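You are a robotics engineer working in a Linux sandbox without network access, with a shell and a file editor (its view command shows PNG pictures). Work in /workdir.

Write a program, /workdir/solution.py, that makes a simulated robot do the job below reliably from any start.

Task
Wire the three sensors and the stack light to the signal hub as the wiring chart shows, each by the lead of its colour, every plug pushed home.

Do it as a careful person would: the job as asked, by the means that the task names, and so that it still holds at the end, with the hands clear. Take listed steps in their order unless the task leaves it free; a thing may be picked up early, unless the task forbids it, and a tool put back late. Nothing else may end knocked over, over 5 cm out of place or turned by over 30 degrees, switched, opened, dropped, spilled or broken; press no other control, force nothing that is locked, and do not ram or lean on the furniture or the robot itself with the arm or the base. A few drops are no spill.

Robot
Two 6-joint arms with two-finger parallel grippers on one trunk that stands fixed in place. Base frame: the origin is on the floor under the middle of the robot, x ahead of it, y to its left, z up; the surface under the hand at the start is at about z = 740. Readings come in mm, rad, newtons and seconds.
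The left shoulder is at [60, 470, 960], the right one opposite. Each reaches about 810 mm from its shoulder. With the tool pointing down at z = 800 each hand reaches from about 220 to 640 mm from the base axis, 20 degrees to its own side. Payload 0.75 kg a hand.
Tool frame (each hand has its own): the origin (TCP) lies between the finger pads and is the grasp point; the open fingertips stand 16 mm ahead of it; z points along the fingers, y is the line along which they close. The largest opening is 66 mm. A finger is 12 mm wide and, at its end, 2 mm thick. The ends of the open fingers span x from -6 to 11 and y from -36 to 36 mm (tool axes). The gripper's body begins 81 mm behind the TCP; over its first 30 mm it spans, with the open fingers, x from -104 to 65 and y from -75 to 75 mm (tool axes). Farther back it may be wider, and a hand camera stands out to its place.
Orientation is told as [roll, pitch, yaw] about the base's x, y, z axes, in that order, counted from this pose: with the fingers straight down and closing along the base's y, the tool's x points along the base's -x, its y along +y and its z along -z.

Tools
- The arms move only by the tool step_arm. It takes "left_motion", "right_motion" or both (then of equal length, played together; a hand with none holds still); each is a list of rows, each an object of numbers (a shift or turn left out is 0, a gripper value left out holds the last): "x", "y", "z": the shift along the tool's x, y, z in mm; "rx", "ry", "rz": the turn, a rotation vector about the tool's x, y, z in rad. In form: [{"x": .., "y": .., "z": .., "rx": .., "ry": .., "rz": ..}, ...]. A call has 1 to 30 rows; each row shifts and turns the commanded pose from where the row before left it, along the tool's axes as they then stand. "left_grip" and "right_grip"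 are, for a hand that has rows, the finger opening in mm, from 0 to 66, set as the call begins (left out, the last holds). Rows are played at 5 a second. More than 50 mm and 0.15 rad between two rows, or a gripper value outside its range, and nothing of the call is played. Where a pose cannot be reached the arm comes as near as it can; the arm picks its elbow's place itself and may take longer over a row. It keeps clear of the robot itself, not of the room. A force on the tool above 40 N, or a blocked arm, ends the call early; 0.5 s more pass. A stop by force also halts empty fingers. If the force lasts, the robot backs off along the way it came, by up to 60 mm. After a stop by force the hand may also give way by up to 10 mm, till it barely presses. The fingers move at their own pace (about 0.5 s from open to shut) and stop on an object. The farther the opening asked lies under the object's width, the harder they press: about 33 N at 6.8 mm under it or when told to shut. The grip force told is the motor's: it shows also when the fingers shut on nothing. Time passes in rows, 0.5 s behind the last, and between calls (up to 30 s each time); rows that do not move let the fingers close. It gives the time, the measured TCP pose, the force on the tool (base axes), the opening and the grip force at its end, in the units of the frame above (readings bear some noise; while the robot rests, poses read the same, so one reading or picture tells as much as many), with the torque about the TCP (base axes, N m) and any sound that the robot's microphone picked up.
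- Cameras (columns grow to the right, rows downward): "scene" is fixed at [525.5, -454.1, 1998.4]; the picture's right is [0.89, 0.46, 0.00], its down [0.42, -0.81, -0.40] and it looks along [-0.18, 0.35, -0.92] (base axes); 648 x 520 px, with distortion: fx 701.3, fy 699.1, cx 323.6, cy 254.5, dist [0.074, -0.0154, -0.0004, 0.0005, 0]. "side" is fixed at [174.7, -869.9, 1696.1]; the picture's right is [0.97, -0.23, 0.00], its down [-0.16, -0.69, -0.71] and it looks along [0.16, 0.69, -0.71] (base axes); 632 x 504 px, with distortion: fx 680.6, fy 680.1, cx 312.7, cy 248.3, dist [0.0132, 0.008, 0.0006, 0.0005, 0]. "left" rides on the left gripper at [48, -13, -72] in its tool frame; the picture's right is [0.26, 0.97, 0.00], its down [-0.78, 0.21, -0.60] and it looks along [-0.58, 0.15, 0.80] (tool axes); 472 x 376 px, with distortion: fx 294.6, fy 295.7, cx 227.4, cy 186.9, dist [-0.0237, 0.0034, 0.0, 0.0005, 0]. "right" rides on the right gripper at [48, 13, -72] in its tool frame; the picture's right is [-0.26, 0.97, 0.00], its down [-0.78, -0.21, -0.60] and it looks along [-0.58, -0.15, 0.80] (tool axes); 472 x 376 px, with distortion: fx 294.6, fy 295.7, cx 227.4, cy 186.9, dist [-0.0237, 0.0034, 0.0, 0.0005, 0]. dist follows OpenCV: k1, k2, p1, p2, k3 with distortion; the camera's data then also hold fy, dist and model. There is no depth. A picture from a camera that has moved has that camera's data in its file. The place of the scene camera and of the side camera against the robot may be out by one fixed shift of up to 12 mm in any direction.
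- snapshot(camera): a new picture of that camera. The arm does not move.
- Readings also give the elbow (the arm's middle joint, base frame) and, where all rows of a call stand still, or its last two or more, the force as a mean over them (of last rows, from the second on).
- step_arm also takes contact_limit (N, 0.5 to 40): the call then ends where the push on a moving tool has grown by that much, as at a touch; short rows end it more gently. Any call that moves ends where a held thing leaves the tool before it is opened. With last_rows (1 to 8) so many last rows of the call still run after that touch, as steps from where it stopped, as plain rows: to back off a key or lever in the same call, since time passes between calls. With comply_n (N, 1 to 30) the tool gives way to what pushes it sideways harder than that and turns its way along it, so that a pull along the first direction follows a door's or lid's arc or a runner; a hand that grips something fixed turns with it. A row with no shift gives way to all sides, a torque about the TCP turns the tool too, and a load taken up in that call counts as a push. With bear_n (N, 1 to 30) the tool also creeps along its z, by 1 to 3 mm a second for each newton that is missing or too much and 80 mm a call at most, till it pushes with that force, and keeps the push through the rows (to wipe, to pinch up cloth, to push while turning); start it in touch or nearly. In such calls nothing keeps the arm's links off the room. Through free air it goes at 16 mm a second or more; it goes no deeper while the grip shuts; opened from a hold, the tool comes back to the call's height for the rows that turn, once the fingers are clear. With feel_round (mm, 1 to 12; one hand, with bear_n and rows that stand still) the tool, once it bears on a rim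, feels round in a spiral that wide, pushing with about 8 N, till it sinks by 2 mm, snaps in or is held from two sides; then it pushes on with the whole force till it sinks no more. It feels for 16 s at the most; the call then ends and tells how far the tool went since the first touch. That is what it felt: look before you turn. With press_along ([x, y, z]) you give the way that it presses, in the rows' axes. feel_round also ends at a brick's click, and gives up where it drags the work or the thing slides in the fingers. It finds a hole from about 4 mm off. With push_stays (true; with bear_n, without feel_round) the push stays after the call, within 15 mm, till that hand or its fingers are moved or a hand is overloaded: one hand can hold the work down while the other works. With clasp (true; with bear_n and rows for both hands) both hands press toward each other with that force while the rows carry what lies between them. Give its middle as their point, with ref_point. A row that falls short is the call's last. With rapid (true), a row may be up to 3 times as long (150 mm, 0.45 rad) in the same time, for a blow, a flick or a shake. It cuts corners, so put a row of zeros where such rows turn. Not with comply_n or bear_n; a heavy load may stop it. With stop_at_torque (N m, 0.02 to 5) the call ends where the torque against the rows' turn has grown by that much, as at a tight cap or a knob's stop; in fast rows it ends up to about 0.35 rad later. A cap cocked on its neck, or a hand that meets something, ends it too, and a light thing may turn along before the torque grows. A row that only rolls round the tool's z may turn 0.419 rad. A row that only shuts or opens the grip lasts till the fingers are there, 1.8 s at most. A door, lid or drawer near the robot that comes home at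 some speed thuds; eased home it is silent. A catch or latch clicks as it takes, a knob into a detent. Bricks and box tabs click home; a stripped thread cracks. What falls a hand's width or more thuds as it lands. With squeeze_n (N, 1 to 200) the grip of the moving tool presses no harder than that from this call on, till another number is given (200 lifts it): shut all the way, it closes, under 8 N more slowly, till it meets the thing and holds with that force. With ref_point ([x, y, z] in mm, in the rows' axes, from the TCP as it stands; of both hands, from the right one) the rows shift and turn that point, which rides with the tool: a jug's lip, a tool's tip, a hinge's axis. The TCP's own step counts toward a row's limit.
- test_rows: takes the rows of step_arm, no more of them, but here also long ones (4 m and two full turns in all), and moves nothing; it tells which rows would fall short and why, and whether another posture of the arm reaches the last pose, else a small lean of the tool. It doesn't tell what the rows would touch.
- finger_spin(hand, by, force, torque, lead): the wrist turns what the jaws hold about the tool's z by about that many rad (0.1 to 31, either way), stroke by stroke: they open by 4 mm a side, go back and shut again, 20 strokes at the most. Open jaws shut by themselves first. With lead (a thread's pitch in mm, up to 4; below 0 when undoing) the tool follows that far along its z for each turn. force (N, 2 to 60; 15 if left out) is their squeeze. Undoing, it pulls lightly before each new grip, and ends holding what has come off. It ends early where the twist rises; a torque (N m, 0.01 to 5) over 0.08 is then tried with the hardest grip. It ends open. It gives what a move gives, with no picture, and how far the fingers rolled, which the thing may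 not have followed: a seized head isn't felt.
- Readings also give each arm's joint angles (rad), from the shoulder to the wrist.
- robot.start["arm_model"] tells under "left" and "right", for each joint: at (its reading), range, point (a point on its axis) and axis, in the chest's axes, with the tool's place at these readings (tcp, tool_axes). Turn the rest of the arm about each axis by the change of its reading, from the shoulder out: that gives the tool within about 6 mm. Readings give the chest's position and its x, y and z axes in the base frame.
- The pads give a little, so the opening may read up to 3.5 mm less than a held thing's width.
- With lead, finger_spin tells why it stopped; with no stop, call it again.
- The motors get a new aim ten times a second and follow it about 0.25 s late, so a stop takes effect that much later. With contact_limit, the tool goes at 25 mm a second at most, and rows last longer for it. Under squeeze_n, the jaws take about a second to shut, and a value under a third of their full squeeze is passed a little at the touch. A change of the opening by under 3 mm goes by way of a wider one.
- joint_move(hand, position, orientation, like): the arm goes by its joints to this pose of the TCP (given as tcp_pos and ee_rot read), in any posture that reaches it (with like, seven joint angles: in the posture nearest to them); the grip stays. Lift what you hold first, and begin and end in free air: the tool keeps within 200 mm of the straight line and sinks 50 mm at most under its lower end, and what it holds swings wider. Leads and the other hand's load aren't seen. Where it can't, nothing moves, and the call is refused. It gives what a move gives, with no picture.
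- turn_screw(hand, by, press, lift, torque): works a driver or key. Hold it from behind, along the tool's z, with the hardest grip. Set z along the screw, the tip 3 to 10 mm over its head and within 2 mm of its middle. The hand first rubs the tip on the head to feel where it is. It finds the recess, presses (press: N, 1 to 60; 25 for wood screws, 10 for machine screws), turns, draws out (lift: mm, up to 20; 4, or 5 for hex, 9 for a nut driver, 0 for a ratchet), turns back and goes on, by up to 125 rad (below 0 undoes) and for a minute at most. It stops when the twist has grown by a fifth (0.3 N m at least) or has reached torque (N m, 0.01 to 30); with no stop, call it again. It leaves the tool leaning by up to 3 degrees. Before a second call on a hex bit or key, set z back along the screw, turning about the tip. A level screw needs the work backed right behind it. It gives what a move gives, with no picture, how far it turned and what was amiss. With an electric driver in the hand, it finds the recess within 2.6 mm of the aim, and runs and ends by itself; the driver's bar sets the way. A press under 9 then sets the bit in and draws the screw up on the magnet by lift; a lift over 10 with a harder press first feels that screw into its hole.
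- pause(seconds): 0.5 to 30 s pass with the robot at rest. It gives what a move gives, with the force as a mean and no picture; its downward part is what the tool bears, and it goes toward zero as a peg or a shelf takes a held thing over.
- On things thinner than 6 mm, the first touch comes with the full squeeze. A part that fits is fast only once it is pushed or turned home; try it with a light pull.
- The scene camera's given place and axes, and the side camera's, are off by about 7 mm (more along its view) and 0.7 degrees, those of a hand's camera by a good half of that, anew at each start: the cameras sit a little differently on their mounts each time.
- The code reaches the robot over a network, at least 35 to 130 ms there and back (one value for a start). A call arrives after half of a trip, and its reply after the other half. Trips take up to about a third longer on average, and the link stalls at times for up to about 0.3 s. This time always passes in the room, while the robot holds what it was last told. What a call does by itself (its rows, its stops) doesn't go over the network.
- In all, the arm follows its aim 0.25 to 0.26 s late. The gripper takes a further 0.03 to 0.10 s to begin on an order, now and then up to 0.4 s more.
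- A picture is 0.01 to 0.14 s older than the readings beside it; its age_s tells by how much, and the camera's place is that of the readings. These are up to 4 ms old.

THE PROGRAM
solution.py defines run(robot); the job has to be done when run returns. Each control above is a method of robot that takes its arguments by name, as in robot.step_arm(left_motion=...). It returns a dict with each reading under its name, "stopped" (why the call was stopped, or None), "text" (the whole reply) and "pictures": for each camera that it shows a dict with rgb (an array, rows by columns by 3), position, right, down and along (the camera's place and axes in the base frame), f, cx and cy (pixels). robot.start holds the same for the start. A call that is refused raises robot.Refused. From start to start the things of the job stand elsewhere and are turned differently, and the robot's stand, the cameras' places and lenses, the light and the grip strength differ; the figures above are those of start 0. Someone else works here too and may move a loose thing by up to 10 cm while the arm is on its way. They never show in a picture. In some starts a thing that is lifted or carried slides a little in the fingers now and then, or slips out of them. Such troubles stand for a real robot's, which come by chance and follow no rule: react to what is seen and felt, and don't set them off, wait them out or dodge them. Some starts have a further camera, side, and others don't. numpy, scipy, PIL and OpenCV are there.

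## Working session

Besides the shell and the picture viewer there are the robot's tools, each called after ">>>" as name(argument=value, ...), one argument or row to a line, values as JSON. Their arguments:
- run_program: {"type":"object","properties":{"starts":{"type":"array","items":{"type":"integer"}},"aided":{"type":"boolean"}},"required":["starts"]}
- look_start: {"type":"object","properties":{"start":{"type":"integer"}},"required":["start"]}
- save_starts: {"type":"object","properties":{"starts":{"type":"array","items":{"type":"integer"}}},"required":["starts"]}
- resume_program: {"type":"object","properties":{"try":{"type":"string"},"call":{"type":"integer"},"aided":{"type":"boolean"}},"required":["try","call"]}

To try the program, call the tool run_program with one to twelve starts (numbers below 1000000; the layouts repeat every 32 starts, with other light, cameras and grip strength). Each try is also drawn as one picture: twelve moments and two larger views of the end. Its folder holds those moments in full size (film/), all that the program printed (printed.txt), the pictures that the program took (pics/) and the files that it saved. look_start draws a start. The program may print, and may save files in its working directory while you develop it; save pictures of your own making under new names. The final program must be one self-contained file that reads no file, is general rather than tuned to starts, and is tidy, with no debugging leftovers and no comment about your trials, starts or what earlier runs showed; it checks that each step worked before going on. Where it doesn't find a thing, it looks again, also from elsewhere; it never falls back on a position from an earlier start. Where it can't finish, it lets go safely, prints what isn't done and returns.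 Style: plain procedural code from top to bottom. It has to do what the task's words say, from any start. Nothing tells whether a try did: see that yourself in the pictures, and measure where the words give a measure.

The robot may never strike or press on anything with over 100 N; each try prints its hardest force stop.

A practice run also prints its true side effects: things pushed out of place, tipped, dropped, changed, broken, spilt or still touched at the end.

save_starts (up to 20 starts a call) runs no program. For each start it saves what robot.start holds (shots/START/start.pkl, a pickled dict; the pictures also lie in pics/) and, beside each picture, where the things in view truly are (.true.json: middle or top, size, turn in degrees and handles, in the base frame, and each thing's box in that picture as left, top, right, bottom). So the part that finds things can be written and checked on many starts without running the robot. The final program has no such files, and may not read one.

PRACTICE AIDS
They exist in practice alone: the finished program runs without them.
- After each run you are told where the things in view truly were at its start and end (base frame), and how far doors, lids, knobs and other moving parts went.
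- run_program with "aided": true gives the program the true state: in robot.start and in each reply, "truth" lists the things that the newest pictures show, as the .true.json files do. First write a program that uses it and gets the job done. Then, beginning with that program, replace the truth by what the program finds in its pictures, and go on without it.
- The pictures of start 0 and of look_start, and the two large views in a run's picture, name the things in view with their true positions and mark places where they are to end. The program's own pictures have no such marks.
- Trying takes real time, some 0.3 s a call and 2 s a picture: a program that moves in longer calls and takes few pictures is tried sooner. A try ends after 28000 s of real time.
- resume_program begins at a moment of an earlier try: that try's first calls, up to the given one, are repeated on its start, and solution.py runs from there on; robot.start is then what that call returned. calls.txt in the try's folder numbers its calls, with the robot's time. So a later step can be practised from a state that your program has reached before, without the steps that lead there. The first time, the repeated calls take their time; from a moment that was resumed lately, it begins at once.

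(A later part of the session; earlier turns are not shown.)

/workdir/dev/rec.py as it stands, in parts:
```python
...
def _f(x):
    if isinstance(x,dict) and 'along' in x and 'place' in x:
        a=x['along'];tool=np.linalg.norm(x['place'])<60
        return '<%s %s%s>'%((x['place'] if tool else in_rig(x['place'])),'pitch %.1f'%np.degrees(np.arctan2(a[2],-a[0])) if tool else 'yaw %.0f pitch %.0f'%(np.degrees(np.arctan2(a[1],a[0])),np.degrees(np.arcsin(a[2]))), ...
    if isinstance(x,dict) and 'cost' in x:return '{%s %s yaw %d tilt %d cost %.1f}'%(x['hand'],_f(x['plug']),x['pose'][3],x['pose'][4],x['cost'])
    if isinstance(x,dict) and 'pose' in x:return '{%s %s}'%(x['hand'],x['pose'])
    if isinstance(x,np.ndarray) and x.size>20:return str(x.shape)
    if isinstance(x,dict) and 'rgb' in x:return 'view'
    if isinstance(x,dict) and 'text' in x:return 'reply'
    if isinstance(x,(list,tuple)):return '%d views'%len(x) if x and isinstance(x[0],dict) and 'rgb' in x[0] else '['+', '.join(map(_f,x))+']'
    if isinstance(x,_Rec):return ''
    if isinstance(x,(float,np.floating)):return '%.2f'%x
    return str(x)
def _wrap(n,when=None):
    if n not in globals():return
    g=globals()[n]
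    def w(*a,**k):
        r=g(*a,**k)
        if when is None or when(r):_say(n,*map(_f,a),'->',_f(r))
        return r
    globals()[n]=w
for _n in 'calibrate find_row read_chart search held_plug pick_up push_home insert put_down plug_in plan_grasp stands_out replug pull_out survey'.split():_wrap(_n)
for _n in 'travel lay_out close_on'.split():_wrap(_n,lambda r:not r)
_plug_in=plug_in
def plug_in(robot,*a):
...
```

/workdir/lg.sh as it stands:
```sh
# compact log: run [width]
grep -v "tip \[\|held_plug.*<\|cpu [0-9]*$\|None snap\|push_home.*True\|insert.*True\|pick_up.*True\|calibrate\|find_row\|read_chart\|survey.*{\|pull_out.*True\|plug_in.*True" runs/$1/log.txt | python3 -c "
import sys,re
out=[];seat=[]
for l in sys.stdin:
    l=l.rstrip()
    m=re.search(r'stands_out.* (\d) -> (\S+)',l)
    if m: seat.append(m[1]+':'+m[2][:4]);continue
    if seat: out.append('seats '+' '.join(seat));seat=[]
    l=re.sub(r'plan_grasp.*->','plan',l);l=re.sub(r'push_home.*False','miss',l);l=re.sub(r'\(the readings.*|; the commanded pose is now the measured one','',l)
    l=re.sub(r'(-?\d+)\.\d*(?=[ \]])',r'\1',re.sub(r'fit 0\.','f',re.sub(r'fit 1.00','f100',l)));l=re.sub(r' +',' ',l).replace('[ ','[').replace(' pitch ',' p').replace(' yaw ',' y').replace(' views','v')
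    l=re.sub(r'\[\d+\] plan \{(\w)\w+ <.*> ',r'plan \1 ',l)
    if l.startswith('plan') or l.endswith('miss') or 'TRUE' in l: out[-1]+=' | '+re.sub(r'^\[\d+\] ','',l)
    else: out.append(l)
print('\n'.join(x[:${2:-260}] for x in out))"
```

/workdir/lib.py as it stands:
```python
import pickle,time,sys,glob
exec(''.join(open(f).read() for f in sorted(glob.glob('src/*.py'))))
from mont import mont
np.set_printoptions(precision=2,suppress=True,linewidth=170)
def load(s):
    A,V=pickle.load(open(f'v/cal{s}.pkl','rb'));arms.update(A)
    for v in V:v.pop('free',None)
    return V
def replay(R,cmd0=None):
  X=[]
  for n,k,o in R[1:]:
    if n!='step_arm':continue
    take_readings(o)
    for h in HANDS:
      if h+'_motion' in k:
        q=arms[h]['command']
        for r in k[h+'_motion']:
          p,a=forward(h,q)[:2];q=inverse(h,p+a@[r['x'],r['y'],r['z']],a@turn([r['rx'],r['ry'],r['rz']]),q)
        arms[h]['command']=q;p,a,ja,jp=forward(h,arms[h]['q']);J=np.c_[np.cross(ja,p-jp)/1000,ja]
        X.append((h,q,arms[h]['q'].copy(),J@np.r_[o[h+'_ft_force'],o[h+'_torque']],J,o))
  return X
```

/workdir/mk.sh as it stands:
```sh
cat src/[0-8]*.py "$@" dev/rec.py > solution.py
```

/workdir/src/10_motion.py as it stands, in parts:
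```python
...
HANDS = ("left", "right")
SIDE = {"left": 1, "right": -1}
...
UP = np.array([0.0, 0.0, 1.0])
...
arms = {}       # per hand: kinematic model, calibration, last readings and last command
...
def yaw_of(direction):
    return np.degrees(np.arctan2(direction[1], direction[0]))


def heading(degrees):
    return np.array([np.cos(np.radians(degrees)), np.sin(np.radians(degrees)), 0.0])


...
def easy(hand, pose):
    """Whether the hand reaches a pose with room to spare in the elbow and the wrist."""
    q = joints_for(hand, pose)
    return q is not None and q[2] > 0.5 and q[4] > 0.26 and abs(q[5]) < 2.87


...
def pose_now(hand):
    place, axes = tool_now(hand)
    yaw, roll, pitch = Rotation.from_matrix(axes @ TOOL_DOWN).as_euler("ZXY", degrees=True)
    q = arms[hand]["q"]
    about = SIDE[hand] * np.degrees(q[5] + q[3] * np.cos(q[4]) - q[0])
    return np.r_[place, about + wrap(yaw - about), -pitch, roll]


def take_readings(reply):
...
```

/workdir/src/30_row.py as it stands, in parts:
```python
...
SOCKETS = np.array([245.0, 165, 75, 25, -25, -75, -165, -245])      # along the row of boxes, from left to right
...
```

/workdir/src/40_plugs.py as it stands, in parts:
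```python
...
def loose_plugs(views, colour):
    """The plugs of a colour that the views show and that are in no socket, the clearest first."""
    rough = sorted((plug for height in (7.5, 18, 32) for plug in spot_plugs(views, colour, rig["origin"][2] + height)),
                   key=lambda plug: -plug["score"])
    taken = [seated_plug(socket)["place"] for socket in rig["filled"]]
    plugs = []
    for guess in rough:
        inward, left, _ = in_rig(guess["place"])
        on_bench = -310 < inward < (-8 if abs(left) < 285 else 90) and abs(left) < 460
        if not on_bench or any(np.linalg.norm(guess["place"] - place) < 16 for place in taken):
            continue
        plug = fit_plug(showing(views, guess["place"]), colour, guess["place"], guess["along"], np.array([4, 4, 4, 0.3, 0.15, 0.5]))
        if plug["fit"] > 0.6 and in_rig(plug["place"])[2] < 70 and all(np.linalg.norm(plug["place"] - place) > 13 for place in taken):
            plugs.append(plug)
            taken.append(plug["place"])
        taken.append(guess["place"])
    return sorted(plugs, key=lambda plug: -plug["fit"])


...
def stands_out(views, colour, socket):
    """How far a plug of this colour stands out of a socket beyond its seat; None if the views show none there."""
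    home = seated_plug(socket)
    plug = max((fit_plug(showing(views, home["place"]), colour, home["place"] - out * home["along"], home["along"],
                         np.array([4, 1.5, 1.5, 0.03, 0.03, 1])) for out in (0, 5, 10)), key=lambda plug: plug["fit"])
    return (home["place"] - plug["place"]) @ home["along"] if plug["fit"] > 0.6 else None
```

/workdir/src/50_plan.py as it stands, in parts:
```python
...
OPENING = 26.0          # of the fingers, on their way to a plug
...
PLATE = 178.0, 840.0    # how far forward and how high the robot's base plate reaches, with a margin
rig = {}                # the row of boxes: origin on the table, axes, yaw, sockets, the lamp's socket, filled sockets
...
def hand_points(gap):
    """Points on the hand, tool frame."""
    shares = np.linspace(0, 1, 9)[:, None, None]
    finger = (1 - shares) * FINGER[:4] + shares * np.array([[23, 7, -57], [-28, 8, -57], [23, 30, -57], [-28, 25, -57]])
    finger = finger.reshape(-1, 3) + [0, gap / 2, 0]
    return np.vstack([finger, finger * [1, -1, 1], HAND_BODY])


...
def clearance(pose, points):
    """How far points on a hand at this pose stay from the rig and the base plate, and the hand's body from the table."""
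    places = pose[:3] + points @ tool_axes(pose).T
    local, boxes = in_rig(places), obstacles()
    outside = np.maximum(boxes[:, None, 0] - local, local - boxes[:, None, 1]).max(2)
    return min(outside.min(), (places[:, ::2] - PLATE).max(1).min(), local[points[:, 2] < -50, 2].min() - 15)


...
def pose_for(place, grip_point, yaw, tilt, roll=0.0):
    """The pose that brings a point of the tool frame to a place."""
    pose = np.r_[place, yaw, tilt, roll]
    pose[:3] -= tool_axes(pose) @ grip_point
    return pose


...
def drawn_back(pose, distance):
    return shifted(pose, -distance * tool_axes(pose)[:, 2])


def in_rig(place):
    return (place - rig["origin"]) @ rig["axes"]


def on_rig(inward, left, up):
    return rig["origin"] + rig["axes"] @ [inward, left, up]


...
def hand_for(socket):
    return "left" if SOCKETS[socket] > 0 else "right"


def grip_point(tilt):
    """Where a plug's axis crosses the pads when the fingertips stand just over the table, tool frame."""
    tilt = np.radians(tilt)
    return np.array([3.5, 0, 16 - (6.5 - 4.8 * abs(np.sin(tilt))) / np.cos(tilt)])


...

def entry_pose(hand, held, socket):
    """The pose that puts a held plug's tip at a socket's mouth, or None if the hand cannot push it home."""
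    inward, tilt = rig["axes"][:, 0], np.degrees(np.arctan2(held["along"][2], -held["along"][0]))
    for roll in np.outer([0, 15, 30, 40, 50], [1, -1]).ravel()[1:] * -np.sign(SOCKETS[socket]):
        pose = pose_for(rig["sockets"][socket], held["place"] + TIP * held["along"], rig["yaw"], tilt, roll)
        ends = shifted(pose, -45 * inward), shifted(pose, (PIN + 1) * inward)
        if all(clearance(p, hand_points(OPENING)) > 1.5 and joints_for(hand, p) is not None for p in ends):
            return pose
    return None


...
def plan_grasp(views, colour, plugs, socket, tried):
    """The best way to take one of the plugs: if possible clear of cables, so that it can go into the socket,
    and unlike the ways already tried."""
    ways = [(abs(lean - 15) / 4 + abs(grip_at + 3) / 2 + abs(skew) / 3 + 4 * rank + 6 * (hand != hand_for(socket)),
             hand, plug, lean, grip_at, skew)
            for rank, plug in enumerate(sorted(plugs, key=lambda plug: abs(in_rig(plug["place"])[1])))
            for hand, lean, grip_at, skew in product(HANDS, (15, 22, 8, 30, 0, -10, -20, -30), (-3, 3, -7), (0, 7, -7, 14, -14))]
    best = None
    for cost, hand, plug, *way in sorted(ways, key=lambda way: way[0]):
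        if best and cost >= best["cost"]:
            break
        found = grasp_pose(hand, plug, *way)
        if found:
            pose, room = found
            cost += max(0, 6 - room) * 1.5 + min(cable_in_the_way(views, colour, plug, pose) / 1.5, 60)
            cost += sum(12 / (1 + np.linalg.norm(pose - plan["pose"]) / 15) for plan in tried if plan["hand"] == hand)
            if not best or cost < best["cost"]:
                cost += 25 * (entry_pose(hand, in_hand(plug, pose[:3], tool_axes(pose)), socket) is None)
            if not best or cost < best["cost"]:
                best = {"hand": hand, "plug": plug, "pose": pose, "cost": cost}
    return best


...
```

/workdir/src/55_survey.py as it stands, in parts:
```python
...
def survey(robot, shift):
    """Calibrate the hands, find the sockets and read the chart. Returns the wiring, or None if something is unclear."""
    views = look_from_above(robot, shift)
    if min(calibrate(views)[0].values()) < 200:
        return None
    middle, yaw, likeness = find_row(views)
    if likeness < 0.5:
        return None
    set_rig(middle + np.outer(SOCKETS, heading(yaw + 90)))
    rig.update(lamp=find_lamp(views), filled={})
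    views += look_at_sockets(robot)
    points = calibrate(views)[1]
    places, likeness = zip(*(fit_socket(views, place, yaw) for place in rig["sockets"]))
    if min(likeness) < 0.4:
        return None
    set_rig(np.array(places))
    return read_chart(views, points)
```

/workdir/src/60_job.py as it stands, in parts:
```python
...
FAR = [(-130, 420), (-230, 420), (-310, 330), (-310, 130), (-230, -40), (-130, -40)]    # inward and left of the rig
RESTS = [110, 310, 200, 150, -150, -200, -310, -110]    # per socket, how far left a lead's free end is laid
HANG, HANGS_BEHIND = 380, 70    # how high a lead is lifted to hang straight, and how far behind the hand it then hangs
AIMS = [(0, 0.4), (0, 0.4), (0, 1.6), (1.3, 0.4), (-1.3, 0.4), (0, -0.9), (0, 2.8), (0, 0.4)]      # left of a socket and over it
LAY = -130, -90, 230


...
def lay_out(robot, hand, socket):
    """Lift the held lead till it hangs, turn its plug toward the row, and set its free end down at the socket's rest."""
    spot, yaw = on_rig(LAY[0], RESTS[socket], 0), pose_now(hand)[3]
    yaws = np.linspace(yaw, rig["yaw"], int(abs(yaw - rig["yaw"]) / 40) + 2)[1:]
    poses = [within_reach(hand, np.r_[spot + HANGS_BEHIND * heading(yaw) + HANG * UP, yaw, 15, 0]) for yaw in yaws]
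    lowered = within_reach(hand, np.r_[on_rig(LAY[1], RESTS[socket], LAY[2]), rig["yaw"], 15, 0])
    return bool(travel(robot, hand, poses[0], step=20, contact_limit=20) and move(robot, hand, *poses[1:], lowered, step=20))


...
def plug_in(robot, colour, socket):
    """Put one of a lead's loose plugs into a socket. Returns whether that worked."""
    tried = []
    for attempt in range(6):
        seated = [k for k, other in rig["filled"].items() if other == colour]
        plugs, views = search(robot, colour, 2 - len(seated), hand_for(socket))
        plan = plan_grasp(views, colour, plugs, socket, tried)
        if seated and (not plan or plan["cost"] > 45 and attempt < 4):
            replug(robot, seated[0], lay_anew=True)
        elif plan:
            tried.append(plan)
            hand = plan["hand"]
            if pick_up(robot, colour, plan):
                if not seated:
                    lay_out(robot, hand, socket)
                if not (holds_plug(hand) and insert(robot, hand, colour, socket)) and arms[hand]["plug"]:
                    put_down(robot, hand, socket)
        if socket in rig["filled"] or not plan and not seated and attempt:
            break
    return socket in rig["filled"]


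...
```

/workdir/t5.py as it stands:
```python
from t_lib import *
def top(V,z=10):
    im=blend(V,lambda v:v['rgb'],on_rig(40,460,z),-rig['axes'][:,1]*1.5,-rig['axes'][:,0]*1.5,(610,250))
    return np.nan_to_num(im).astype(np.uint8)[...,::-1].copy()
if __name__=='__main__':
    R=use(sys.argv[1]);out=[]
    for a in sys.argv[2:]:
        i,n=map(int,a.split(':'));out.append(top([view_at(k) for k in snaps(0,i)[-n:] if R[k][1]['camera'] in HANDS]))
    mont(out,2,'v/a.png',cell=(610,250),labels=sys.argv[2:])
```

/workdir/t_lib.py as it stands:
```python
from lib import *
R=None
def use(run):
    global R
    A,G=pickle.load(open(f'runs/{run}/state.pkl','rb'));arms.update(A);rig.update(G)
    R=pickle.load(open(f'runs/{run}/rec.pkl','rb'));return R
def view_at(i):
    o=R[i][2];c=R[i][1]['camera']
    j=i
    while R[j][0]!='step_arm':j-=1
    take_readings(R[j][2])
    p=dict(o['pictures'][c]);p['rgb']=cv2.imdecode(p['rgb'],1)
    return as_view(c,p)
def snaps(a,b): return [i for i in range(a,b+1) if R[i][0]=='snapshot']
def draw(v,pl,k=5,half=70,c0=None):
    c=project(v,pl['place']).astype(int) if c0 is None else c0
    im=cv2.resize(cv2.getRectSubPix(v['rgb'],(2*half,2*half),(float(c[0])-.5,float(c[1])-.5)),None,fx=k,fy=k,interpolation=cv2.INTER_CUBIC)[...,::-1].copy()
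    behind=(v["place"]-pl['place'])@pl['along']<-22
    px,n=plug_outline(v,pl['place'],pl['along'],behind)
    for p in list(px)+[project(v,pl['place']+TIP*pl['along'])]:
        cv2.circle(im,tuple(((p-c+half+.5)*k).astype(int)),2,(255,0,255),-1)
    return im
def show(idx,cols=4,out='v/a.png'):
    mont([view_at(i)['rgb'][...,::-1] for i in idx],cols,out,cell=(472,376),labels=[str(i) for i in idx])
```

```bash
cd /workdir && python - <<'E'
def sub(f,a,b):
    s=open(f).read();assert a in s,(f,a);open(f,'w').write(s.replace(a,b,1))
f='src/50_plan.py'
s=open(f).read()
a=s.index('def grip_point');b=s.index('def entry_pose')
s=s[:a]+'''def grip_point(tilt, roll=0.0):
    """Where a plug's axis crosses the pads when the fingertips stand just over the table, tool frame."""
    tilt, roll = np.radians([abs(tilt), abs(roll)])
    return np.array([3.5, 0, 16 - ((6.5 - 7 * np.sin(roll)) / np.cos(roll) - 4.8 * np.sin(tilt)) / np.cos(tilt)])


def grasp_pose(hand, plug, lean, grip_at, skew, roll):
    """The pose that takes a plug so far from its middle, with the hand leaning along it, turned askew and rolled by
    some degrees, and the room that it leaves. None if there is no such pose."""
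    tilt, points = lean + np.degrees(np.arcsin(plug["along"][2])), hand_points(OPENING)
    pose = pose_for(plug["place"] + grip_at * plug["along"], grip_point(tilt, roll), yaw_of(plug["along"]) + skew, tilt, roll)
    room = clearance(pose, points)
    if room > 2:
        room = min(room, *(clearance(drawn_back(pose, distance), points) for distance in (30, 80)))
    for turned in (pose, pose - [0, 0, 0, SIDE[hand] * 360, 0, 0]) if room > 2 else []:
        if abs(turned[3]) < 250 and easy(hand, turned) and easy(hand, drawn_back(turned, 80)):
            return turned, room
    return None


'''+s[b:]
open(f,'w').write(s)
sub(f,'''    ways = [(abs(lean - 15) / 4 + abs(grip_at + 3) / 2 + abs(skew) / 3 + 4 * rank + 6 * (hand != hand_for(socket)),
             hand, plug, lean, grip_at, skew)
            for rank, plug in enumerate(sorted(plugs, key=lambda plug: abs(in_rig(plug["place"])[1])))
            for hand, lean, grip_at, skew in product(HANDS, (15, 22, 8, 30, 0, -10, -20, -30), (-3, 3, -7), (0, 7, -7, 14, -14))]
''','''    choices = HANDS, (15, 22, 8, 30, 0, -10, -20, -30), (-3, 3, -7), (0, 7, -7, 14, -14), (0, 10, -10, 18, -18)
    ways = [(abs(lean - 15) / 4 + abs(grip_at + 3) / 2 + abs(skew) / 3 + abs(roll) / 2 + 4 * rank + 6 * (hand != hand_for(socket)),
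             hand, plug, lean, grip_at, skew, roll)
            for rank, plug in enumerate(sorted(plugs, key=lambda plug: abs(in_rig(plug["place"])[1])))
            for hand, lean, grip_at, skew, roll in product(*choices) if not (skew and roll)]
''')
f='src/60_job.py'
sub(f,'RESTS = [110, 310, 200, 150, -150, -200, -310, -110]    # per socket, how far left a lead\'s free end is laid\n',
 'RESTS = [110, 290, 200, 150, -150, -200, -285, -110]    # per socket, how far left a lead\'s free end is laid\nREST_SHIFTS = [(0, 0), (20, -45), (-15, 30), (30, 20), (-20, -70)]      # inward and outward, for laying it anew\n')
sub(f,'LAY = -130, -90, 230\n','')
sub(f,'''    spot, yaw = on_rig(LAY[0], RESTS[socket], 0), pose_now(hand)[3]
''','''    rig["laid"].append(socket)
    inward, outward = REST_SHIFTS[(rig["laid"].count(socket) - 1) % len(REST_SHIFTS)]
    spot = on_rig(max(-125, PLATE[0] + 120 - rig["origin"][0]) + inward, RESTS[socket] + np.sign(RESTS[socket]) * outward, 0)
    yaw = pose_now(hand)[3]
''')
sub(f,'''np.r_[on_rig(LAY[1], RESTS[socket], LAY[2]), rig["yaw"], 15, 0])''','''np.r_[spot + 40 * heading(rig["yaw"]) + 230 * UP, rig["yaw"], 15, 0])''')
sub(f,'''        plan = plan_grasp(views, colour, plugs, socket, tried)
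''','''        if stands_out(views, colour, socket) is not None:
            rig["filled"][socket] = colour
            break
        plan = plan_grasp(views, colour, plugs, socket, tried)
''')
sub('src/55_survey.py','filled={})','filled={}, laid=[])')
sub('src/40_plugs.py','for socket in rig["filled"]]','for socket in range(len(SOCKETS))]')
s=open('dev/rec.py').read()
s=s.replace("plan_grasp stands_out replug","plan_grasp replug").replace("_plug_in=plug_in","_wrap('stands_out',lambda r:r is not None)\n_plug_in=plug_in").replace("yaw %d tilt %d cost","yaw %d tilt %d r%d cost").replace("x['pose'][4],x['cost']","x['pose'][4],x['pose'][5],x['cost']")
open('dev/rec.py','w').write(s)
E
cat > t6.py <<'E'
from t_lib import *
R=use('016_start8');rig['filled']={0:'yellow',1:'green',3:'yellow',4:'blue',6:'red',7:'blue'}
V=[view_at(k) for k in snaps(0,389)[-6:]];P=loose_plugs(V,'green')
t=time.time();p=plan_grasp(V,'green',P,2,[]);print(p['pose'],p['cost'],time.time()-t)
# map of graspable places
for hand,l in(('left',290),('left',100),('right',-110),('right',-290)):
  print(hand,l)
  for yaw in(0,45,90,135,180,-135,-90,-45):
    row=''
    for d in range(-220,-10,20):
        pl={'place':on_rig(d,l,7),'along':heading(yaw)}
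        ok=[any(grasp_pose(hand,pl,le,-3,0,r) for le in LE) for LE,r in(((15,22,8,30),0),((15,22,8),18),((15,22,8),-18),((0,-15,-30),0),((0,-15),18),((0,-15),-18))]
        row+='#' if ok[0] else 'r' if ok[1] or ok[2] else 'n' if any(ok) else '.'
    print(row,end='  ')
  print()
E
python t6.py
```

```text
[250.4  321.06 760.71  94.59  16.08  10.  ] 5.0 0.20388078689575195
left 290
...nn######  ..nnr####..  ..nr####nn.  .rrrrrrrnn.  .######nnn.  .rr####nn..  ..nr#######  ..nnrrr#rrr  
left 100
..nn#######  ..nnr#####r  ..nr####...  ....rrrrnn.  .######nnn.  .rr####rnn.  ..nr###rrn.  ..nnr####r.  
right -110
...n#######  ..nn#####r.  ..nr####rn.  .rr####rnn.  #######nnnn  ....rrrrnn.  ..nr###n...  ..nn######r  
right -290
...n######r  ..nr###rrr.  ..nr######.  .r#####nr..  #######nnn.  .rrrrrrrnn.  ..nr###nnn.  ..nr#####..  
```

```bash
cd /workdir && sh mk.sh && python -c "import ast;ast.parse(open('solution.py').read())" && rm -rf runs/01[0-3]_* runs/00[3-9]_*/pics runs/015_*
```

```text
(no output)
```

>>> run_program(
  starts=[41,107,172,237,302,367,432,497],
)

```text
start 41: the program ran to its end; ended at 827 s after 460 calls; force stops 0; side effects: none; picture: runs/017_start41/film.png
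truly, at the start (base frame, mm): yellow lead middle [383.0, 117.0, 743.0]; yellow plug middle [274.0, 83.0, 747.0], turned 123.0 degrees; yellow plug middle [309.0, 29.0, 747.0], turned 123.0 degrees; green lead middle [398.0, 198.0, 746.0]; green plug middle [311.0, 256.0, 747.0], turned 67.0 degrees; green plug middle [286.0, 198.0, 747.0], turned 67.0 degrees; red lead middle [441.0, -295.0, 743.0]; red plug middle [379.0, -268.0, 747.0], turned 86.0 degrees; red plug middle [375.0, -332.0, 747.0], turned 86.0 degrees; blue lead middle [395.0, -122.0, 743.0]; blue plug middle [297.0, -71.0, 747.0], turned 80.0 degrees; blue plug middle [287.0, -134.0, 747.0], turned 80.0 degrees; wiring chart middle [735.0, -44.0, 873.0], turned -98.0 degrees
truly, at the end (base frame, mm): yellow lead middle [338.0, 89.0, 764.0]; yellow plug middle [439.0, -25.0, 785.0], turned -91.0 degrees; yellow plug middle [438.0, 195.0, 785.0], turned -89.0 degrees; green lead middle [368.0, 23.0, 784.0]; green plug middle [439.0, 25.0, 785.0], turned -90.0 degrees; green plug middle [439.0, 115.0, 785.0], turned -90.0 degrees; red lead middle [378.0, -133.0, 776.0]; red plug middle [439.0, -215.0, 785.0], turned 90.0 degrees; red plug middle [439.0, -125.0, 785.0], turned 91.0 degrees; blue lead middle [381.0, -149.0, 792.0]; blue plug middle [438.0, -294.0, 785.0], turned -93.0 degrees; blue plug middle [439.0, -75.0, 785.0], turned -90.0 degrees; red wiping cloth middle [380.0, 598.0, 756.0], its own corners [[272.0, 636.0, 742.0], [272.0, 564.0, 741.0], [479.0, 514.0, 761.0], [378.0, 673.0, 748.0]], 35% lying open; knurled clamp ring middle [505.0, -590.0, 756.0], turned 90.0 degrees
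All four leads are wired as the chart shows, and all eight plugs are home.
real 792 s {6: 'red', 1: 'green', 0: 'yellow', 7: 'blue', 4: 'blue', 3: 'yellow', 2: 'green', 5: 'red'}

start 107: the program ran to its end; ended at 800 s after 451 calls; force stops 0; side effects: none; picture: runs/017_start107/film.png
truly, at the start (base frame, mm): yellow lead middle [424.0, 29.0, 743.0]; yellow plug middle [338.0, 28.0, 747.0], turned 127.0 degrees; yellow plug middle [376.0, -22.0, 747.0], turned 127.0 degrees; green lead middle [432.0, 180.0, 744.0]; green plug middle [390.0, 205.0, 747.0], turned 54.0 degrees; green plug middle [353.0, 153.0, 747.0], turned 54.0 degrees; red lead middle [356.0, -324.0, 743.0]; red plug middle [258.0, -266.0, 747.0], turned 75.0 degrees; red plug middle [241.0, -327.0, 747.0], turned 75.0 degrees; blue lead middle [379.0, -185.0, 743.0]; blue plug middle [301.0, -102.0, 747.0], turned 59.0 degrees; blue plug middle [268.0, -156.0, 747.0], turned 59.0 degrees
truly, at the end (base frame, mm): yellow lead middle [382.0, 43.0, 772.0]; yellow plug middle [439.0, 195.0, 785.0], turned -90.0 degrees; yellow plug middle [439.0, -25.0, 784.0], turned 90.0 degrees; green lead middle [384.0, 95.0, 786.0]; green plug middle [439.0, 25.0, 786.0], turned 91.0 degrees; green plug middle [439.0, 115.0, 785.0], turned -90.0 degrees; red lead middle [368.0, -160.0, 778.0]; red plug middle [439.0, -215.0, 785.0], turned -91.0 degrees; red plug middle [439.0, -125.0, 784.0], turned -91.0 degrees; blue lead middle [340.0, -190.0, 771.0]; blue plug middle [438.0, -295.0, 785.0], turned -91.0 degrees; blue plug middle [439.0, -75.0, 785.0], turned -90.0 degrees; red wiping cloth middle [380.0, 598.0, 756.0], its own corners [[272.0, 636.0, 742.0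], [272.0, 564.0, 741.0], [479.0, 514.0, 761.0], [378.0, 673.0, 748.0]], 35% lying open; knurled clamp ring middle [505.0, -590.0, 756.0], turned 90.0 degrees
All four leads are wired as the chart shows, and all eight plugs are home.
real 743 s {6: 'red', 1: 'green', 0: 'yellow', 7: 'blue', 4: 'blue', 3: 'yellow', 2: 'green', 5: 'red'}

start 172: the program ran to its end; ended at 768 s after 434 calls; force stops 0; side effects: none; picture: runs/017_start172/film.png
truly, at the start (base frame, mm): yellow lead middle [419.0, 77.0, 743.0]; yellow plug middle [343.0, 115.0, 747.0], turned 74.0 degrees; yellow plug middle [326.0, 54.0, 747.0], turned 74.0 degrees; green lead middle [414.0, 233.0, 743.0]; green plug middle [346.0, 225.0, 747.0], turned 75.0 degrees; green plug middle [330.0, 163.0, 747.0], turned 75.0 degrees; red lead middle [434.0, -261.0, 743.0]; red plug middle [385.0, -237.0, 747.0], turned 63.0 degrees; red plug middle [357.0, -294.0, 747.0], turned 63.0 degrees; blue lead middle [367.0, -62.0, 743.0]; blue plug middle [253.0, -72.0, 747.0], turned 111.0 degrees; blue plug middle [277.0, -131.0, 747.0], turned 111.0 degrees; wiring chart middle [670.0, 61.0, 873.0], turned -88.0 degrees
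truly, at the end (base frame, mm): yellow lead middle [348.0, 129.0, 765.0]; yellow plug middle [439.0, 25.0, 785.0], turned -90.0 degrees; yellow plug middle [439.0, 245.0, 785.0], turned -90.0 degrees; green lead middle [374.0, 116.0, 772.0]; green plug middle [439.0, 75.0, 785.0], turned 90.0 degrees; green plug middle [439.0, 165.0, 785.0], turned -90.0 degrees; red lead middle [366.0, -156.0, 773.0]; red plug middle [439.0, -75.0, 785.0], turned -90.0 degrees; red plug middle [439.0, -165.0, 785.0], turned -90.0 degrees; blue lead middle [338.0, -133.0, 763.0]; blue plug middle [439.0, -245.0, 785.0], turned -90.0 degrees; blue plug middle [439.0, -25.0, 785.0], turned -90.0 degrees; red wiping cloth middle [380.0, 648.0, 756.0], its own corners [[272.0, 686.0, 742.0], [272.0, 614.0, 741.0], [479.0, 564.0, 761.0], [378.0, 723.0, 748.0]], 35% lying open; knurled clamp ring middle [505.0, -540.0, 756.0], turned 90.0 degrees
All four leads are wired as the chart shows, and all eight plugs are home.
real 829 s {6: 'red', 1: 'green', 0: 'yellow', 7: 'blue', 4: 'blue', 3: 'yellow', 2: 'green', 5: 'red'}

start 237: the program ran to its end; ended at 761 s after 438 calls; force stops 0; side effects: none; picture: runs/017_start237/film.png
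truly, at the start (base frame, mm): yellow lead middle [363.0, 51.0, 744.0]; yellow plug middle [299.0, 58.0, 747.0], turned 61.0 degrees; yellow plug middle [265.0, 2.0, 748.0], turned 61.0 degrees; green lead middle [410.0, 340.0, 743.0]; green plug middle [296.0, 332.0, 747.0], turned 111.0 degrees; green plug middle [318.0, 272.0, 747.0], turned 110.0 degrees; red lead middle [358.0, -224.0, 743.0]; red plug middle [261.0, -170.0, 747.0], turned 92.0 degrees; red plug middle [264.0, -234.0, 747.0], turned 92.0 degrees; blue lead middle [317.0, -59.0, 743.0]; blue plug middle [204.0, -65.0, 747.0], turned 108.0 degrees; blue plug middle [224.0, -125.0, 747.0], turned 109.0 degrees; wiring chart middle [655.0, -69.0, 873.0], turned -84.0 degrees
truly, at the end (base frame, mm): yellow lead middle [307.0, 109.0, 765.0]; yellow plug middle [389.0, 25.0, 786.0], turned -90.0 degrees; yellow plug middle [389.0, 245.0, 785.0], turned -90.0 degrees; green lead middle [299.0, 108.0, 764.0]; green plug middle [389.0, 165.0, 785.0], turned -90.0 degrees; green plug middle [389.0, 75.0, 785.0], turned -90.0 degrees; red lead middle [318.0, -114.0, 779.0]; red plug middle [389.0, -165.0, 785.0], turned -90.0 degrees; red plug middle [389.0, -75.0, 785.0], turned 90.0 degrees; blue lead middle [297.0, -124.0, 759.0]; blue plug middle [389.0, -244.0, 784.0], turned -90.0 degrees; blue plug middle [389.0, -25.0, 785.0], turned -90.0 degrees; red wiping cloth middle [329.0, 648.0, 756.0], its own corners [[221.0, 686.0, 742.0], [221.0, 614.0, 741.0], [429.0, 564.0, 761.0], [328.0, 723.0, 748.0]], 35% lying open; knurled clamp ring middle [455.0, -540.0, 756.0], turned 90.0 degrees
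All four leads are wired as the chart shows, and all eight plugs are home.
real 744 s {6: 'red', 1: 'green', 0: 'yellow', 7: 'blue', 4: 'blue', 3: 'yellow', 2: 'green', 5: 'red'}

start 302: the program ran to its end; ended at 749 s after 429 calls; force stops 0; side effects: none; picture: runs/017_start302/film.png
truly, at the start (base frame, mm): yellow lead middle [470.0, -31.0, 743.0]; yellow plug middle [382.0, -14.0, 747.0], turned 93.0 degrees; yellow plug middle [385.0, -78.0, 747.0], turned 93.0 degrees; green lead middle [479.0, 139.0, 743.0]; green plug middle [425.0, 180.0, 747.0], turned 61.0 degrees; green plug middle [394.0, 125.0, 747.0], turned 61.0 degrees; red lead middle [476.0, -327.0, 743.0]; red plug middle [389.0, -292.0, 747.0], turned 109.0 degrees; red plug middle [410.0, -353.0, 747.0], turned 109.0 degrees; blue lead middle [453.0, -181.0, 749.0]; blue plug middle [379.0, -135.0, 747.0], turned 101.0 degrees; blue plug middle [391.0, -197.0, 747.0], turned 101.0 degrees
truly, at the end (base frame, mm): yellow lead middle [425.0, 8.0, 783.0]; yellow plug middle [489.0, 145.0, 785.0], turned -90.0 degrees; yellow plug middle [489.0, -74.0, 785.0], turned 88.0 degrees; green lead middle [425.0, 22.0, 789.0]; green plug middle [489.0, -25.0, 785.0], turned 90.0 degrees; green plug middle [489.0, 65.0, 785.0], turned -90.0 degrees; red lead middle [427.0, -214.0, 781.0]; red plug middle [489.0, -265.0, 785.0], turned -90.0 degrees; red plug middle [489.0, -175.0, 785.0], turned 90.0 degrees; blue lead middle [423.0, -243.0, 770.0]; blue plug middle [489.0, -345.0, 785.0], turned -90.0 degrees; blue plug middle [489.0, -125.0, 785.0], turned -90.0 degrees; red wiping cloth middle [430.0, 548.0, 756.0], its own corners [[322.0, 586.0, 742.0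], [322.0, 514.0, 741.0], [529.0, 464.0, 761.0], [428.0, 623.0, 748.0]], 35% lying open
All four leads are wired as the chart shows, and all eight plugs are home.
real 719 s {6: 'red', 1: 'green', 0: 'yellow', 7: 'blue', 4: 'blue', 3: 'yellow', 2: 'green', 5: 'red'}

start 367: the program ran to its end; ended at 802 s after 461 calls; force stops 0; side effects: none; picture: runs/017_start367/film.png
truly, at the start (base frame, mm): yellow lead middle [370.0, 148.0, 743.0]; yellow plug middle [265.0, 194.0, 747.0], turned 83.0 degrees; yellow plug middle [257.0, 131.0, 747.0], turned 83.0 degrees; green lead middle [401.0, 341.0, 743.0]; green plug middle [297.0, 395.0, 747.0], turned 92.0 degrees; green plug middle [299.0, 331.0, 747.0], turned 92.0 degrees; red lead middle [392.0, -183.0, 743.0]; red plug middle [289.0, -134.0, 747.0], turned 84.0 degrees; red plug middle [282.0, -198.0, 747.0], turned 84.0 degrees; blue lead middle [378.0, -29.0, 743.0]; blue plug middle [268.0, 1.0, 747.0], turned 91.0 degrees; blue plug middle [269.0, -63.0, 747.0], turned 91.0 degrees; wiring chart middle [678.0, -73.0, 873.0], turned -92.0 degrees
truly, at the end (base frame, mm): yellow lead middle [341.0, 194.0, 759.0]; yellow plug middle [439.0, 75.0, 785.0], turned -91.0 degrees; yellow plug middle [439.0, 295.0, 785.0], turned -90.0 degrees; green lead middle [369.0, 152.0, 783.0]; green plug middle [439.0, 125.0, 785.0], turned 91.0 degrees; green plug middle [439.0, 215.0, 785.0], turned -90.0 degrees; red lead middle [368.0, -29.0, 779.0]; red plug middle [439.0, -115.0, 785.0], turned -90.0 degrees; red plug middle [439.0, -25.0, 785.0], turned -90.0 degrees; blue lead middle [351.0, -102.0, 773.0]; blue plug middle [439.0, -195.0, 786.0], turned -92.0 degrees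; blue plug middle [439.0, 25.0, 785.0], turned 90.0 degrees; knurled clamp ring middle [505.0, -490.0, 756.0], turned 90.0 degrees; red wiping cloth middle [380.0, 698.0, 756.0], its own corners [[272.0, 736.0, 742.0], [272.0, 664.0, 741.0], [479.0, 614.0, 761.0], [378.0, 773.0, 748.0]], 35% lying open
All four leads are wired as the chart shows, and all eight plugs are home.
real 779 s {6: 'red', 1: 'green', 0: 'yellow', 7: 'blue', 4: 'blue', 3: 'yellow', 2: 'green', 5: 'red'}

start 432: the program ran to its end; ended at 2739 s after 1654 calls; force stops 0; side effects: none; picture: runs/017_start432/film.png
truly, at the start (base frame, mm): yellow lead middle [446.0, 128.0, 743.0]; yellow plug middle [334.0, 104.0, 747.0], turned 118.0 degrees; yellow plug middle [364.0, 48.0, 747.0], turned 118.0 degrees; green lead middle [532.0, 364.0, 743.0]; green plug middle [421.0, 336.0, 747.0], turned 120.0 degrees; green plug middle [453.0, 281.0, 747.0], turned 120.0 degrees; red lead middle [495.0, -204.0, 743.0]; red plug middle [385.0, -170.0, 747.0], turned 120.0 degrees; red plug middle [416.0, -226.0, 747.0], turned 120.0 degrees; blue lead middle [538.0, -84.0, 743.0]; blue plug middle [486.0, -63.0, 747.0], turned 89.0 degrees; blue plug middle [485.0, -127.0, 747.0], turned 89.0 degrees
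truly, at the end (base frame, mm): yellow lead middle [351.0, 46.0, 735.0]; yellow plug middle [276.0, 51.0, 578.0], turned 171.0 degrees; yellow plug middle [539.0, 25.0, 785.0], turned -91.0 degrees; green lead middle [431.0, 120.0, 762.0]; green plug middle [539.0, 75.0, 785.0], turned -90.0 degrees; green plug middle [539.0, 165.0, 786.0], turned -90.0 degrees; red lead middle [480.0, -62.0, 773.0]; red plug middle [539.0, -165.0, 786.0], turned -90.0 degrees; red plug middle [539.0, -75.0, 785.0], turned -90.0 degrees; blue lead middle [512.0, -121.0, 783.0]; blue plug middle [539.0, -245.0, 785.0], turned 90.0 degrees; blue plug middle [539.0, -26.0, 785.0], turned 91.0 degrees
Not done: the yellow lead is not home in socket 1 from the left.
real 2270 s {1: 'green', 7: 'blue', 4: 'blue', 2: 'green', 6: 'red', 5: 'red', 3: 'yellow'}

start 497: the program ran to its end; ended at 813 s after 476 calls; force stops 0; side effects: none; picture: runs/017_start497/film.png
truly, at the start (base frame, mm): yellow lead middle [453.0, 108.0, 743.0]; yellow plug middle [354.0, 102.0, 747.0], turned 97.0 degrees; yellow plug middle [362.0, 38.0, 747.0], turned 97.0 degrees; green lead middle [456.0, 273.0, 743.0]; green plug middle [378.0, 305.0, 747.0], turned 61.0 degrees; green plug middle [347.0, 249.0, 747.0], turned 61.0 degrees; red lead middle [513.0, -287.0, 743.0]; red plug middle [438.0, -201.0, 747.0], turned 57.0 degrees; red plug middle [404.0, -255.0, 747.0], turned 57.0 degrees; blue lead middle [481.0, -49.0, 744.0]; blue plug middle [411.0, -33.0, 747.0], turned 96.0 degrees; blue plug middle [418.0, -97.0, 747.0], turned 96.0 degrees
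truly, at the end (base frame, mm): yellow lead middle [398.0, 174.0, 759.0]; yellow plug middle [489.0, 75.0, 785.0], turned -90.0 degrees; yellow plug middle [489.0, 295.0, 784.0], turned -90.0 degrees; green lead middle [420.0, 163.0, 777.0]; green plug middle [489.0, 125.0, 785.0], turned 90.0 degrees; green plug middle [489.0, 215.0, 785.0], turned -90.0 degrees; red lead middle [398.0, -61.0, 764.0]; red plug middle [489.0, -25.0, 785.0], turned -90.0 degrees; red plug middle [489.0, -115.0, 784.0], turned -90.0 degrees; blue lead middle [411.0, -70.0, 765.0]; blue plug middle [489.0, -195.0, 785.0], turned -91.0 degrees; blue plug middle [489.0, 25.0, 785.0], turned -90.0 degrees
All four leads are wired as the chart shows, and all eight plugs are home.
real 750 s {6: 'red', 1: 'green', 0: 'yellow', 7: 'blue', 4: 'blue', 3: 'yellow', 2: 'green', 5: 'red'}
```

```bash
cd /workdir && ls runs | tr '\n' ' ' && echo && sh lg.sh 017_start432 210 | grep -v "pop$\|^seats\|plan None" | sed 's/search //; s/ -> \[\[/ /' | head -80
```

```text
003_start0 004_start0 005_start0 005_start1 006_start0 006_start1 006_start2 006_start3 006_start4 006_start5 007_start0 007_start5 008_start0 009_start0 014_start0 014_start1 014_start2 014_start3 014_start4 014_start5 016_start1 016_start10 016_start2 016_start3 016_start5 016_start6 016_start7 016_start8 017_start107 017_start172 017_start237 017_start302 017_start367 017_start41 017_start432 017_start497 
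[101] red 2 right <[-165 -167 8] y-151 p2 f100>, <[-134 -223 8] y-151 p2 f99>], 6v] | plan r y201 tilt 10 r0 cost 4.1}
[143] green 2 left <[-129 338 7] y-150 p1 f98>, <[-97 283 7] y-151 p1 f96>], 6v] | plan l y-150 tilt 15 r0 cost 0.0}
[184] yellow 2 left <[-187 48 8] y-158 p1 f100>, <[-216 103 7] y-165 p0 f99>], 6v] | plan l y-157 tilt 16 r0 cost 0.0} | miss
[234] blue 2 right <[-65 -126 8] y178 p1 f93>, <[-63 -62 6] y179 p0 f91>], 6v] | plan r y178 tilt -9 r0 cost 31.2}
[245] insert right blue 7 -> False
[245] travel right [435 -249 760 -0 -10 0 ] -> False
[245] travel right [435 -289 760 -0 -10 0 ] -> False
[248] put_down right 7 -> None
[297] blue 2 right <[-249 -294 8] y-171 p0 f79>], 24v] | plan r y188 tilt 15 r0 cost 0.6}
[350] blue 1 right <[-228 -233 8] y-134 p1 f73>], 12v] | plan r y-133 tilt 15 r-10 cost 5.0}
[426] yellow 1 left ], 24v]
[456] replug 0 -> None
[505] yellow 1 left ], 24v]
[515] !! None pop | miss
[545] replug 0 -> None
[594] yellow 1 left ], 24v]
[604] !! None pop | miss
[633] replug 0 -> None
[682] yellow 1 left ], 24v]
[712] replug 0 -> None
[761] yellow 1 left ], 24v]
[791] replug 0 -> None
[840] yellow 1 left ], 24v]
[851] !! None pop | miss
[881] replug 0 -> None
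[881] plug_in yellow 3 -> False
[893] green 1 left <[-49 82 7] y-17 p-0 f100>], 6v] | plan l y-17 tilt 14 r0 cost 0.0}
[967] red 1 right ], 24v]
[997] replug 6 -> None
[1009] red 1 right <[-135 -256 8] y-30 p-0 f100>], 6v] | plan r y-30 tilt 14 r0 cost 0.0}
[1109] yellow 1 left ], 24v]
[1124] insert left yellow 0 -> False
[1127] put_down left 0 -> None
[1127] replug 0 -> None
[1176] yellow 2 left <[-157 244 8 ] y1 p3 f100>], 24v] | plan l y0 tilt 17 r0 cost 0.0}
[1278] yellow 1 left ], 24v]
[1289] !! None pop | miss
[1317] replug 3 -> None
[1366] yellow 1 left ], 24v]
[1377] !! None pop | miss
[1406] replug 3 -> None
[1418] yellow 1 left <[-277 48 6] y-5 p5 f62>], 6v] | plan l y-4 tilt 12 r0 cost 1.8}
[1420] close_on yellow {left <[-277 48 6] y-5 p5 f62> y-4 tilt 12 r0 cost 1.8} -> False
[1420] pick_up yellow {left <[-277 48 6] y-5 p5 f62> y-4 tilt 12 r0 cost 1.8} -> False
[1469] yellow 1 left ], 24v]
[1479] !! None pop | miss
[1509] replug 3 -> None
[1558] yellow 1 left ], 24v]
[1588] replug 3 -> None
[1600] yellow 1 left <[-275 49 31] y-5 p3 f65>], 6v] | plan l y-4 tilt 17 r0 cost 4.4}
[1602] close_on yellow {left <[-275 49 31] y-5 p3 f65> y-4 tilt 17 r0 cost 4.4} -> False
[1602] pick_up yellow {left <[-275 49 31] y-5 p3 f65> y-4 tilt 17 r0 cost 4.4} -> False
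[1602] plug_in yellow 0 -> False
[1654] rss 445 cpu 189.233165393
```

```bash
cd /workdir && for s in 41 107 172 237 302 367 497; do echo == $s; sh lg.sh 017_start$s 170 | grep -v "search \w* 2 .*cost [0-9]\.[0-9]}$" | sed 's/search //; s/ -> \[\[/ /'; done
```

```text
== 41
[101] red 2 right <[-71 -218 7] y175 p0 f96>, <[-76 -281 7] y175 p0 f95>], 6v] | plan r y175 tilt -9 r0 cost 31.2}
[112] insert right red 6 -> False
[112] travel right [331 -216 762 -0 -10 0 ] -> False
[112] travel right [331 -256 762 -0 -10 0 ] -> False
[112] travel right [330 -296 762 -0 -10 0 ] -> False
[112] travel right [330 -336 762 -0 -10 0 ] -> False
[115] put_down right 6 -> None
[285] blue 1 right <[-203 -37 7] y90 p1 f98>], 6v] | plan r y90 tilt 15 r10 cost 7.2}
[323] yellow 1 left <[-210 24 7] y-94 p0 f100>], 6v] | plan l y-94 tilt 15 r-18 cost 9.0}
[360] green 1 left <[-122 222 7] y78 p0 f75>], 6v] | plan l y91 tilt 22 r0 cost 27.1} | miss
[409] red 1 right <[-105 -263 7] y-62 p-1 f92>], 6v] | plan r y-62 tilt 13 r0 cost 3.0}
seats 1:-0.3 0:0.14 3:-0.3 2:0.05 6:-0.0 7:0.07 4:-0.2 5:-0.6
[460] rss 415 cpu 89.067194322
== 107
[142] green 2 left <[-60 251 7] y144 p-0 f99>, <[-98 199 7] y144 p-1 f98>], 6v] | plan l y-209 tilt 7 r0 cost 4.1} | miss
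[273] blue 1 right <[-117 -32 8] y59 p-0 f100>], 6v] | plan r y58 tilt 14 r0 cost 0.0}
[311] yellow 1 left <[-143 100 8] y-87 p1 f100>], 6v] | plan l y-86 tilt 15 r0 cost 0.0} | miss
[360] green 1 left <[-158 293 7] y125 p-0 f99>], 6v] | plan l y124 tilt 14 r10 cost 5.0}
[399] red 1 right <[-69 -237 8] y-75 p-1 f87>], 6v] | plan r y-68 tilt 28 r0 cost 11.9}
seats 1:-0.4 0:-0.4 3:-1.1 2:-1.5 6:-0.3 7:1.20 4:-0.7 5:-0.4
[451] rss 426 cpu 70.174630728
== 172
[266] blue 1 right <[-163 -34 7] y71 p-0 f100>], 6v] | plan r y70 tilt 14 r0 cost 0.0}
[305] yellow 1 left <[-178 41 8] y-109 p-1 f100>], 6v] | plan l y-109 tilt 13 r0 cost 0.0}
[344] green 1 left <[-114 171 6] y92 p-0 f97>], 6v] | plan l y92 tilt 7 r10 cost 19.4}
[382] red 1 right <[-124 -295 7] y-86 p-0 f100>], 6v] | plan r y-85 tilt 14 r0 cost 0.0}
seats 1:0.17 0:-0.5 3:-0.9 2:-1.5 6:-0.2 7:0.56 4:-0.8 5:-0.6
[434] rss 391 cpu 77.655630521
== 237
[266] blue 1 right <[-134 -120 7] y58 p-1 f100>], 6v] | plan r y58 tilt 7 r0 cost 1.8}
[303] yellow 1 left <[-93 102 12] y-64 p-16 f100>], 6v] | plan l y-63 tilt -1 r0 cost 0.0} | miss
[349] green 1 left <[-133 290 6] y55 p0 f100>], 6v] | plan l y55 tilt 8 r0 cost 1.8}
[386] red 1 right <[-109 -308 7] y-71 p0 f100>], 6v] | plan r y-70 tilt 15 r0 cost 0.0}
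seats 1:0.29 0:-0.2 3:-0.1 2:0.08 6:-0.2 7:0.10 4:-1.4 5:-0.9
[438] rss 434 cpu 75.93928175
== 302
[72] travel left [421 -73 843 0 20 0] 110 -> False
[74] travel left [431 -73 801 0 42 0] 0 -> False
[262] blue 1 right <[-41 -79 8] y74 p2 f99>], 6v] | plan r y73 tilt 2 r-10 cost 8.8}
[300] yellow 1 left <[-114 115 7] y-42 p-1 f100>], 6v] | plan l y-42 tilt 14 r0 cost 0.0}
[336] green 1 left <[-143 296 7] y82 p0 f100>], 6v] | plan l y81 tilt 15 r0 cost 0.0}
[376] red 1 right <[-191 -317 8] y-129 p0 f99>], 6v] | plan r y-128 tilt 15 r0 cost 0.0}
seats 1:-0.1 0:-0.5 3:-0.9 2:-1.3 6:-0.3 7:0.24 4:-0.7 5:-0.7
[429] rss 378 cpu 76.902912397
== 367
[263] blue 1 right <[-161 -151 9] y119 p-1 f99>], 6v] | plan r y119 tilt 13 r10 cost 7.0} | miss
[313] yellow 1 left <[-180 51 6] y-74 p-1 f100>], 6v] | plan l y-74 tilt 7 r0 cost 1.8} | miss | miss
[370] green 1 left <[-238 310 7] y111 p-0 f100>], 6v] | plan l y111 tilt 7 r18 cost 16.4}
[409] red 1 right <[-97 -231 7] y-86 p4 f89>], 6v] | plan r y-86 tilt 19 r0 cost 0.0}
seats 1:-0.3 0:-0.6 3:-0.9 2:-1.4 6:-0.2 7:0.94 4:-1.3 5:-1.3
[461] rss 368 cpu 76.208518178
== 497
[222] blue 2 right <[-89 -83 7] y-174 p1 f95>, <[-82 -146 7] y-174 p1 f70>], 6v] | plan r y186 tilt 8 r0 cost 2.1} | miss | miss
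[257] insert right blue 7 -> False
[260] put_down right 7 -> None
[311] blue 1 right <[-106 -93 8] y65 p-1 f100>], 6v] | plan r y65 tilt 13 r0 cost 0.0}
[349] yellow 1 left <[-155 74 7] y-75 p0 f100>], 6v] | plan l y-74 tilt 15 r0 cost 0.0}
[386] green 1 left <[-193 256 7] y125 p-1 f99>], 6v] | plan l y118 tilt 14 r0 cost 2.3}
[424] red 1 right <[-177 -355 8] y-85 p0 f100>], 6v] | plan r y-84 tilt 15 r0 cost 0.0}
seats 1:0.23 0:-0.4 3:-0.0 2:-0.3 6:-0.0 7:0.56 4:-1.2 5:-1.1
[476] rss 360 cpu 76.72148457
```

```bash
cd /workdir && cat > t7.py <<'E'
from t_lib import *
R=use(sys.argv[1]);print(rig['origin'])
for a in sys.argv[2:]:
    a,b=map(int,a.split('-'))
    for i in range(a,b+1):
        n,k,o=R[i]
        if n=='step_arm':
            take_readings(o);h='left' if 'left_motion' in k else 'right';p=pose_now(h)
            print(i,h[0],len(k[h+'_motion']),in_rig(p[:3]).round(),p[3:].round(),'F',arms[h]['force'].round(),'gap',arms[h]['gap'],o['stopped'] or '')
E
python t7.py 017_start432 193-199 436-441 515-520 957-957 977-982; python t5.py 017_start432 234:6 426:24 594:24 967:24
```

```text
[556.76  -5.61 738.97]
194 l 18 [-157.   76.  332.] [-118.   15.   -0.] F [-10.  10.  -7.] gap 13.2 
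195 l 30 [-55. 135. 305.] [-1. 15. -0.] F [-10.   9.  -6.] gap 13.2 
196 l 7 [-86. 109. 226.] [-1. 15.  0.] F [  9. -10.   2.] gap 13.2 
197 l 17 [-70. 242.  57.] [-1. 14. -1.] F [ 1. -1.  3.] gap 13.2 
199 l 8 [-56. 244.  56.] [-1. 14. -0.] F [-7.  4.  1.] gap 13.2 
436 l 2 [-32. 246.  53.] [ 0. 15. -1.] F [ 8. -3.  2.] gap 13.4 
437 l 2 [-39. 242.  50.] [-0. 15. -0.] F [ 4. -2.  1.] gap 13.4 
438 l 6 [-64. 247.  45.] [-0. 14.  0.] F [ 9. -4.  0.] gap 13.4 
439 l 17 [-36. 119. 256.] [ 0. 15.  1.] F [-12.  10.  -5.] gap 13.4 
440 l 6 [-65.  64. 201.] [-0. 15.  0.] F [-3.  2.  1.] gap 13.4 
441 l 19 [-70. 243.  56.] [-1. 13. -1.] F [ 1. -2.  3.] gap 13.4 
515 l 2 [-32. 246.  52.] [ 0. 15. -0.] F [ 8. -2. -0.] gap 13.3 
516 l 2 [-39. 240.  50.] [-0. 14. -1.] F [ 6. -3. -2.] gap 13.3 
517 l 6 [-65. 244.  47.] [ 0. 14. -0.] F [ 8. -3. -4.] gap 13.3 
518 l 20 [-70. 170. 356.] [ 0. 15.  0.] F [-9.  8. -6.] gap 13.3 
519 l 9 [-98. 139. 231.] [-1. 16. -0.] F [ 2. -1.  2.] gap 13.3 
520 l 16 [-70. 245.  57.] [-0. 13. -0.] F [ 1. -1.  3.] gap 13.3 
977 r 2 [ -38. -166.   50.] [ 1. 15. -0.] F [ 6.  4. -1.] gap 13.6 
978 r 6 [ -68. -169.   44.] [ 1. 14. -1.] F [ 9.  7. -4.] gap 13.6 
979 r 21 [ -34. -240.  380.] [-1. 15.  1.] F [-12.  -5.  -8.] gap 13.6 
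980 r 10 [ -65. -243.  223.] [-0. 14. -1.] F [3. 2. 2.] gap 13.6 
981 r 15 [ -71. -164.   58.] [-0. 13.  0.] F [2. 2. 3.] gap 13.6 
```

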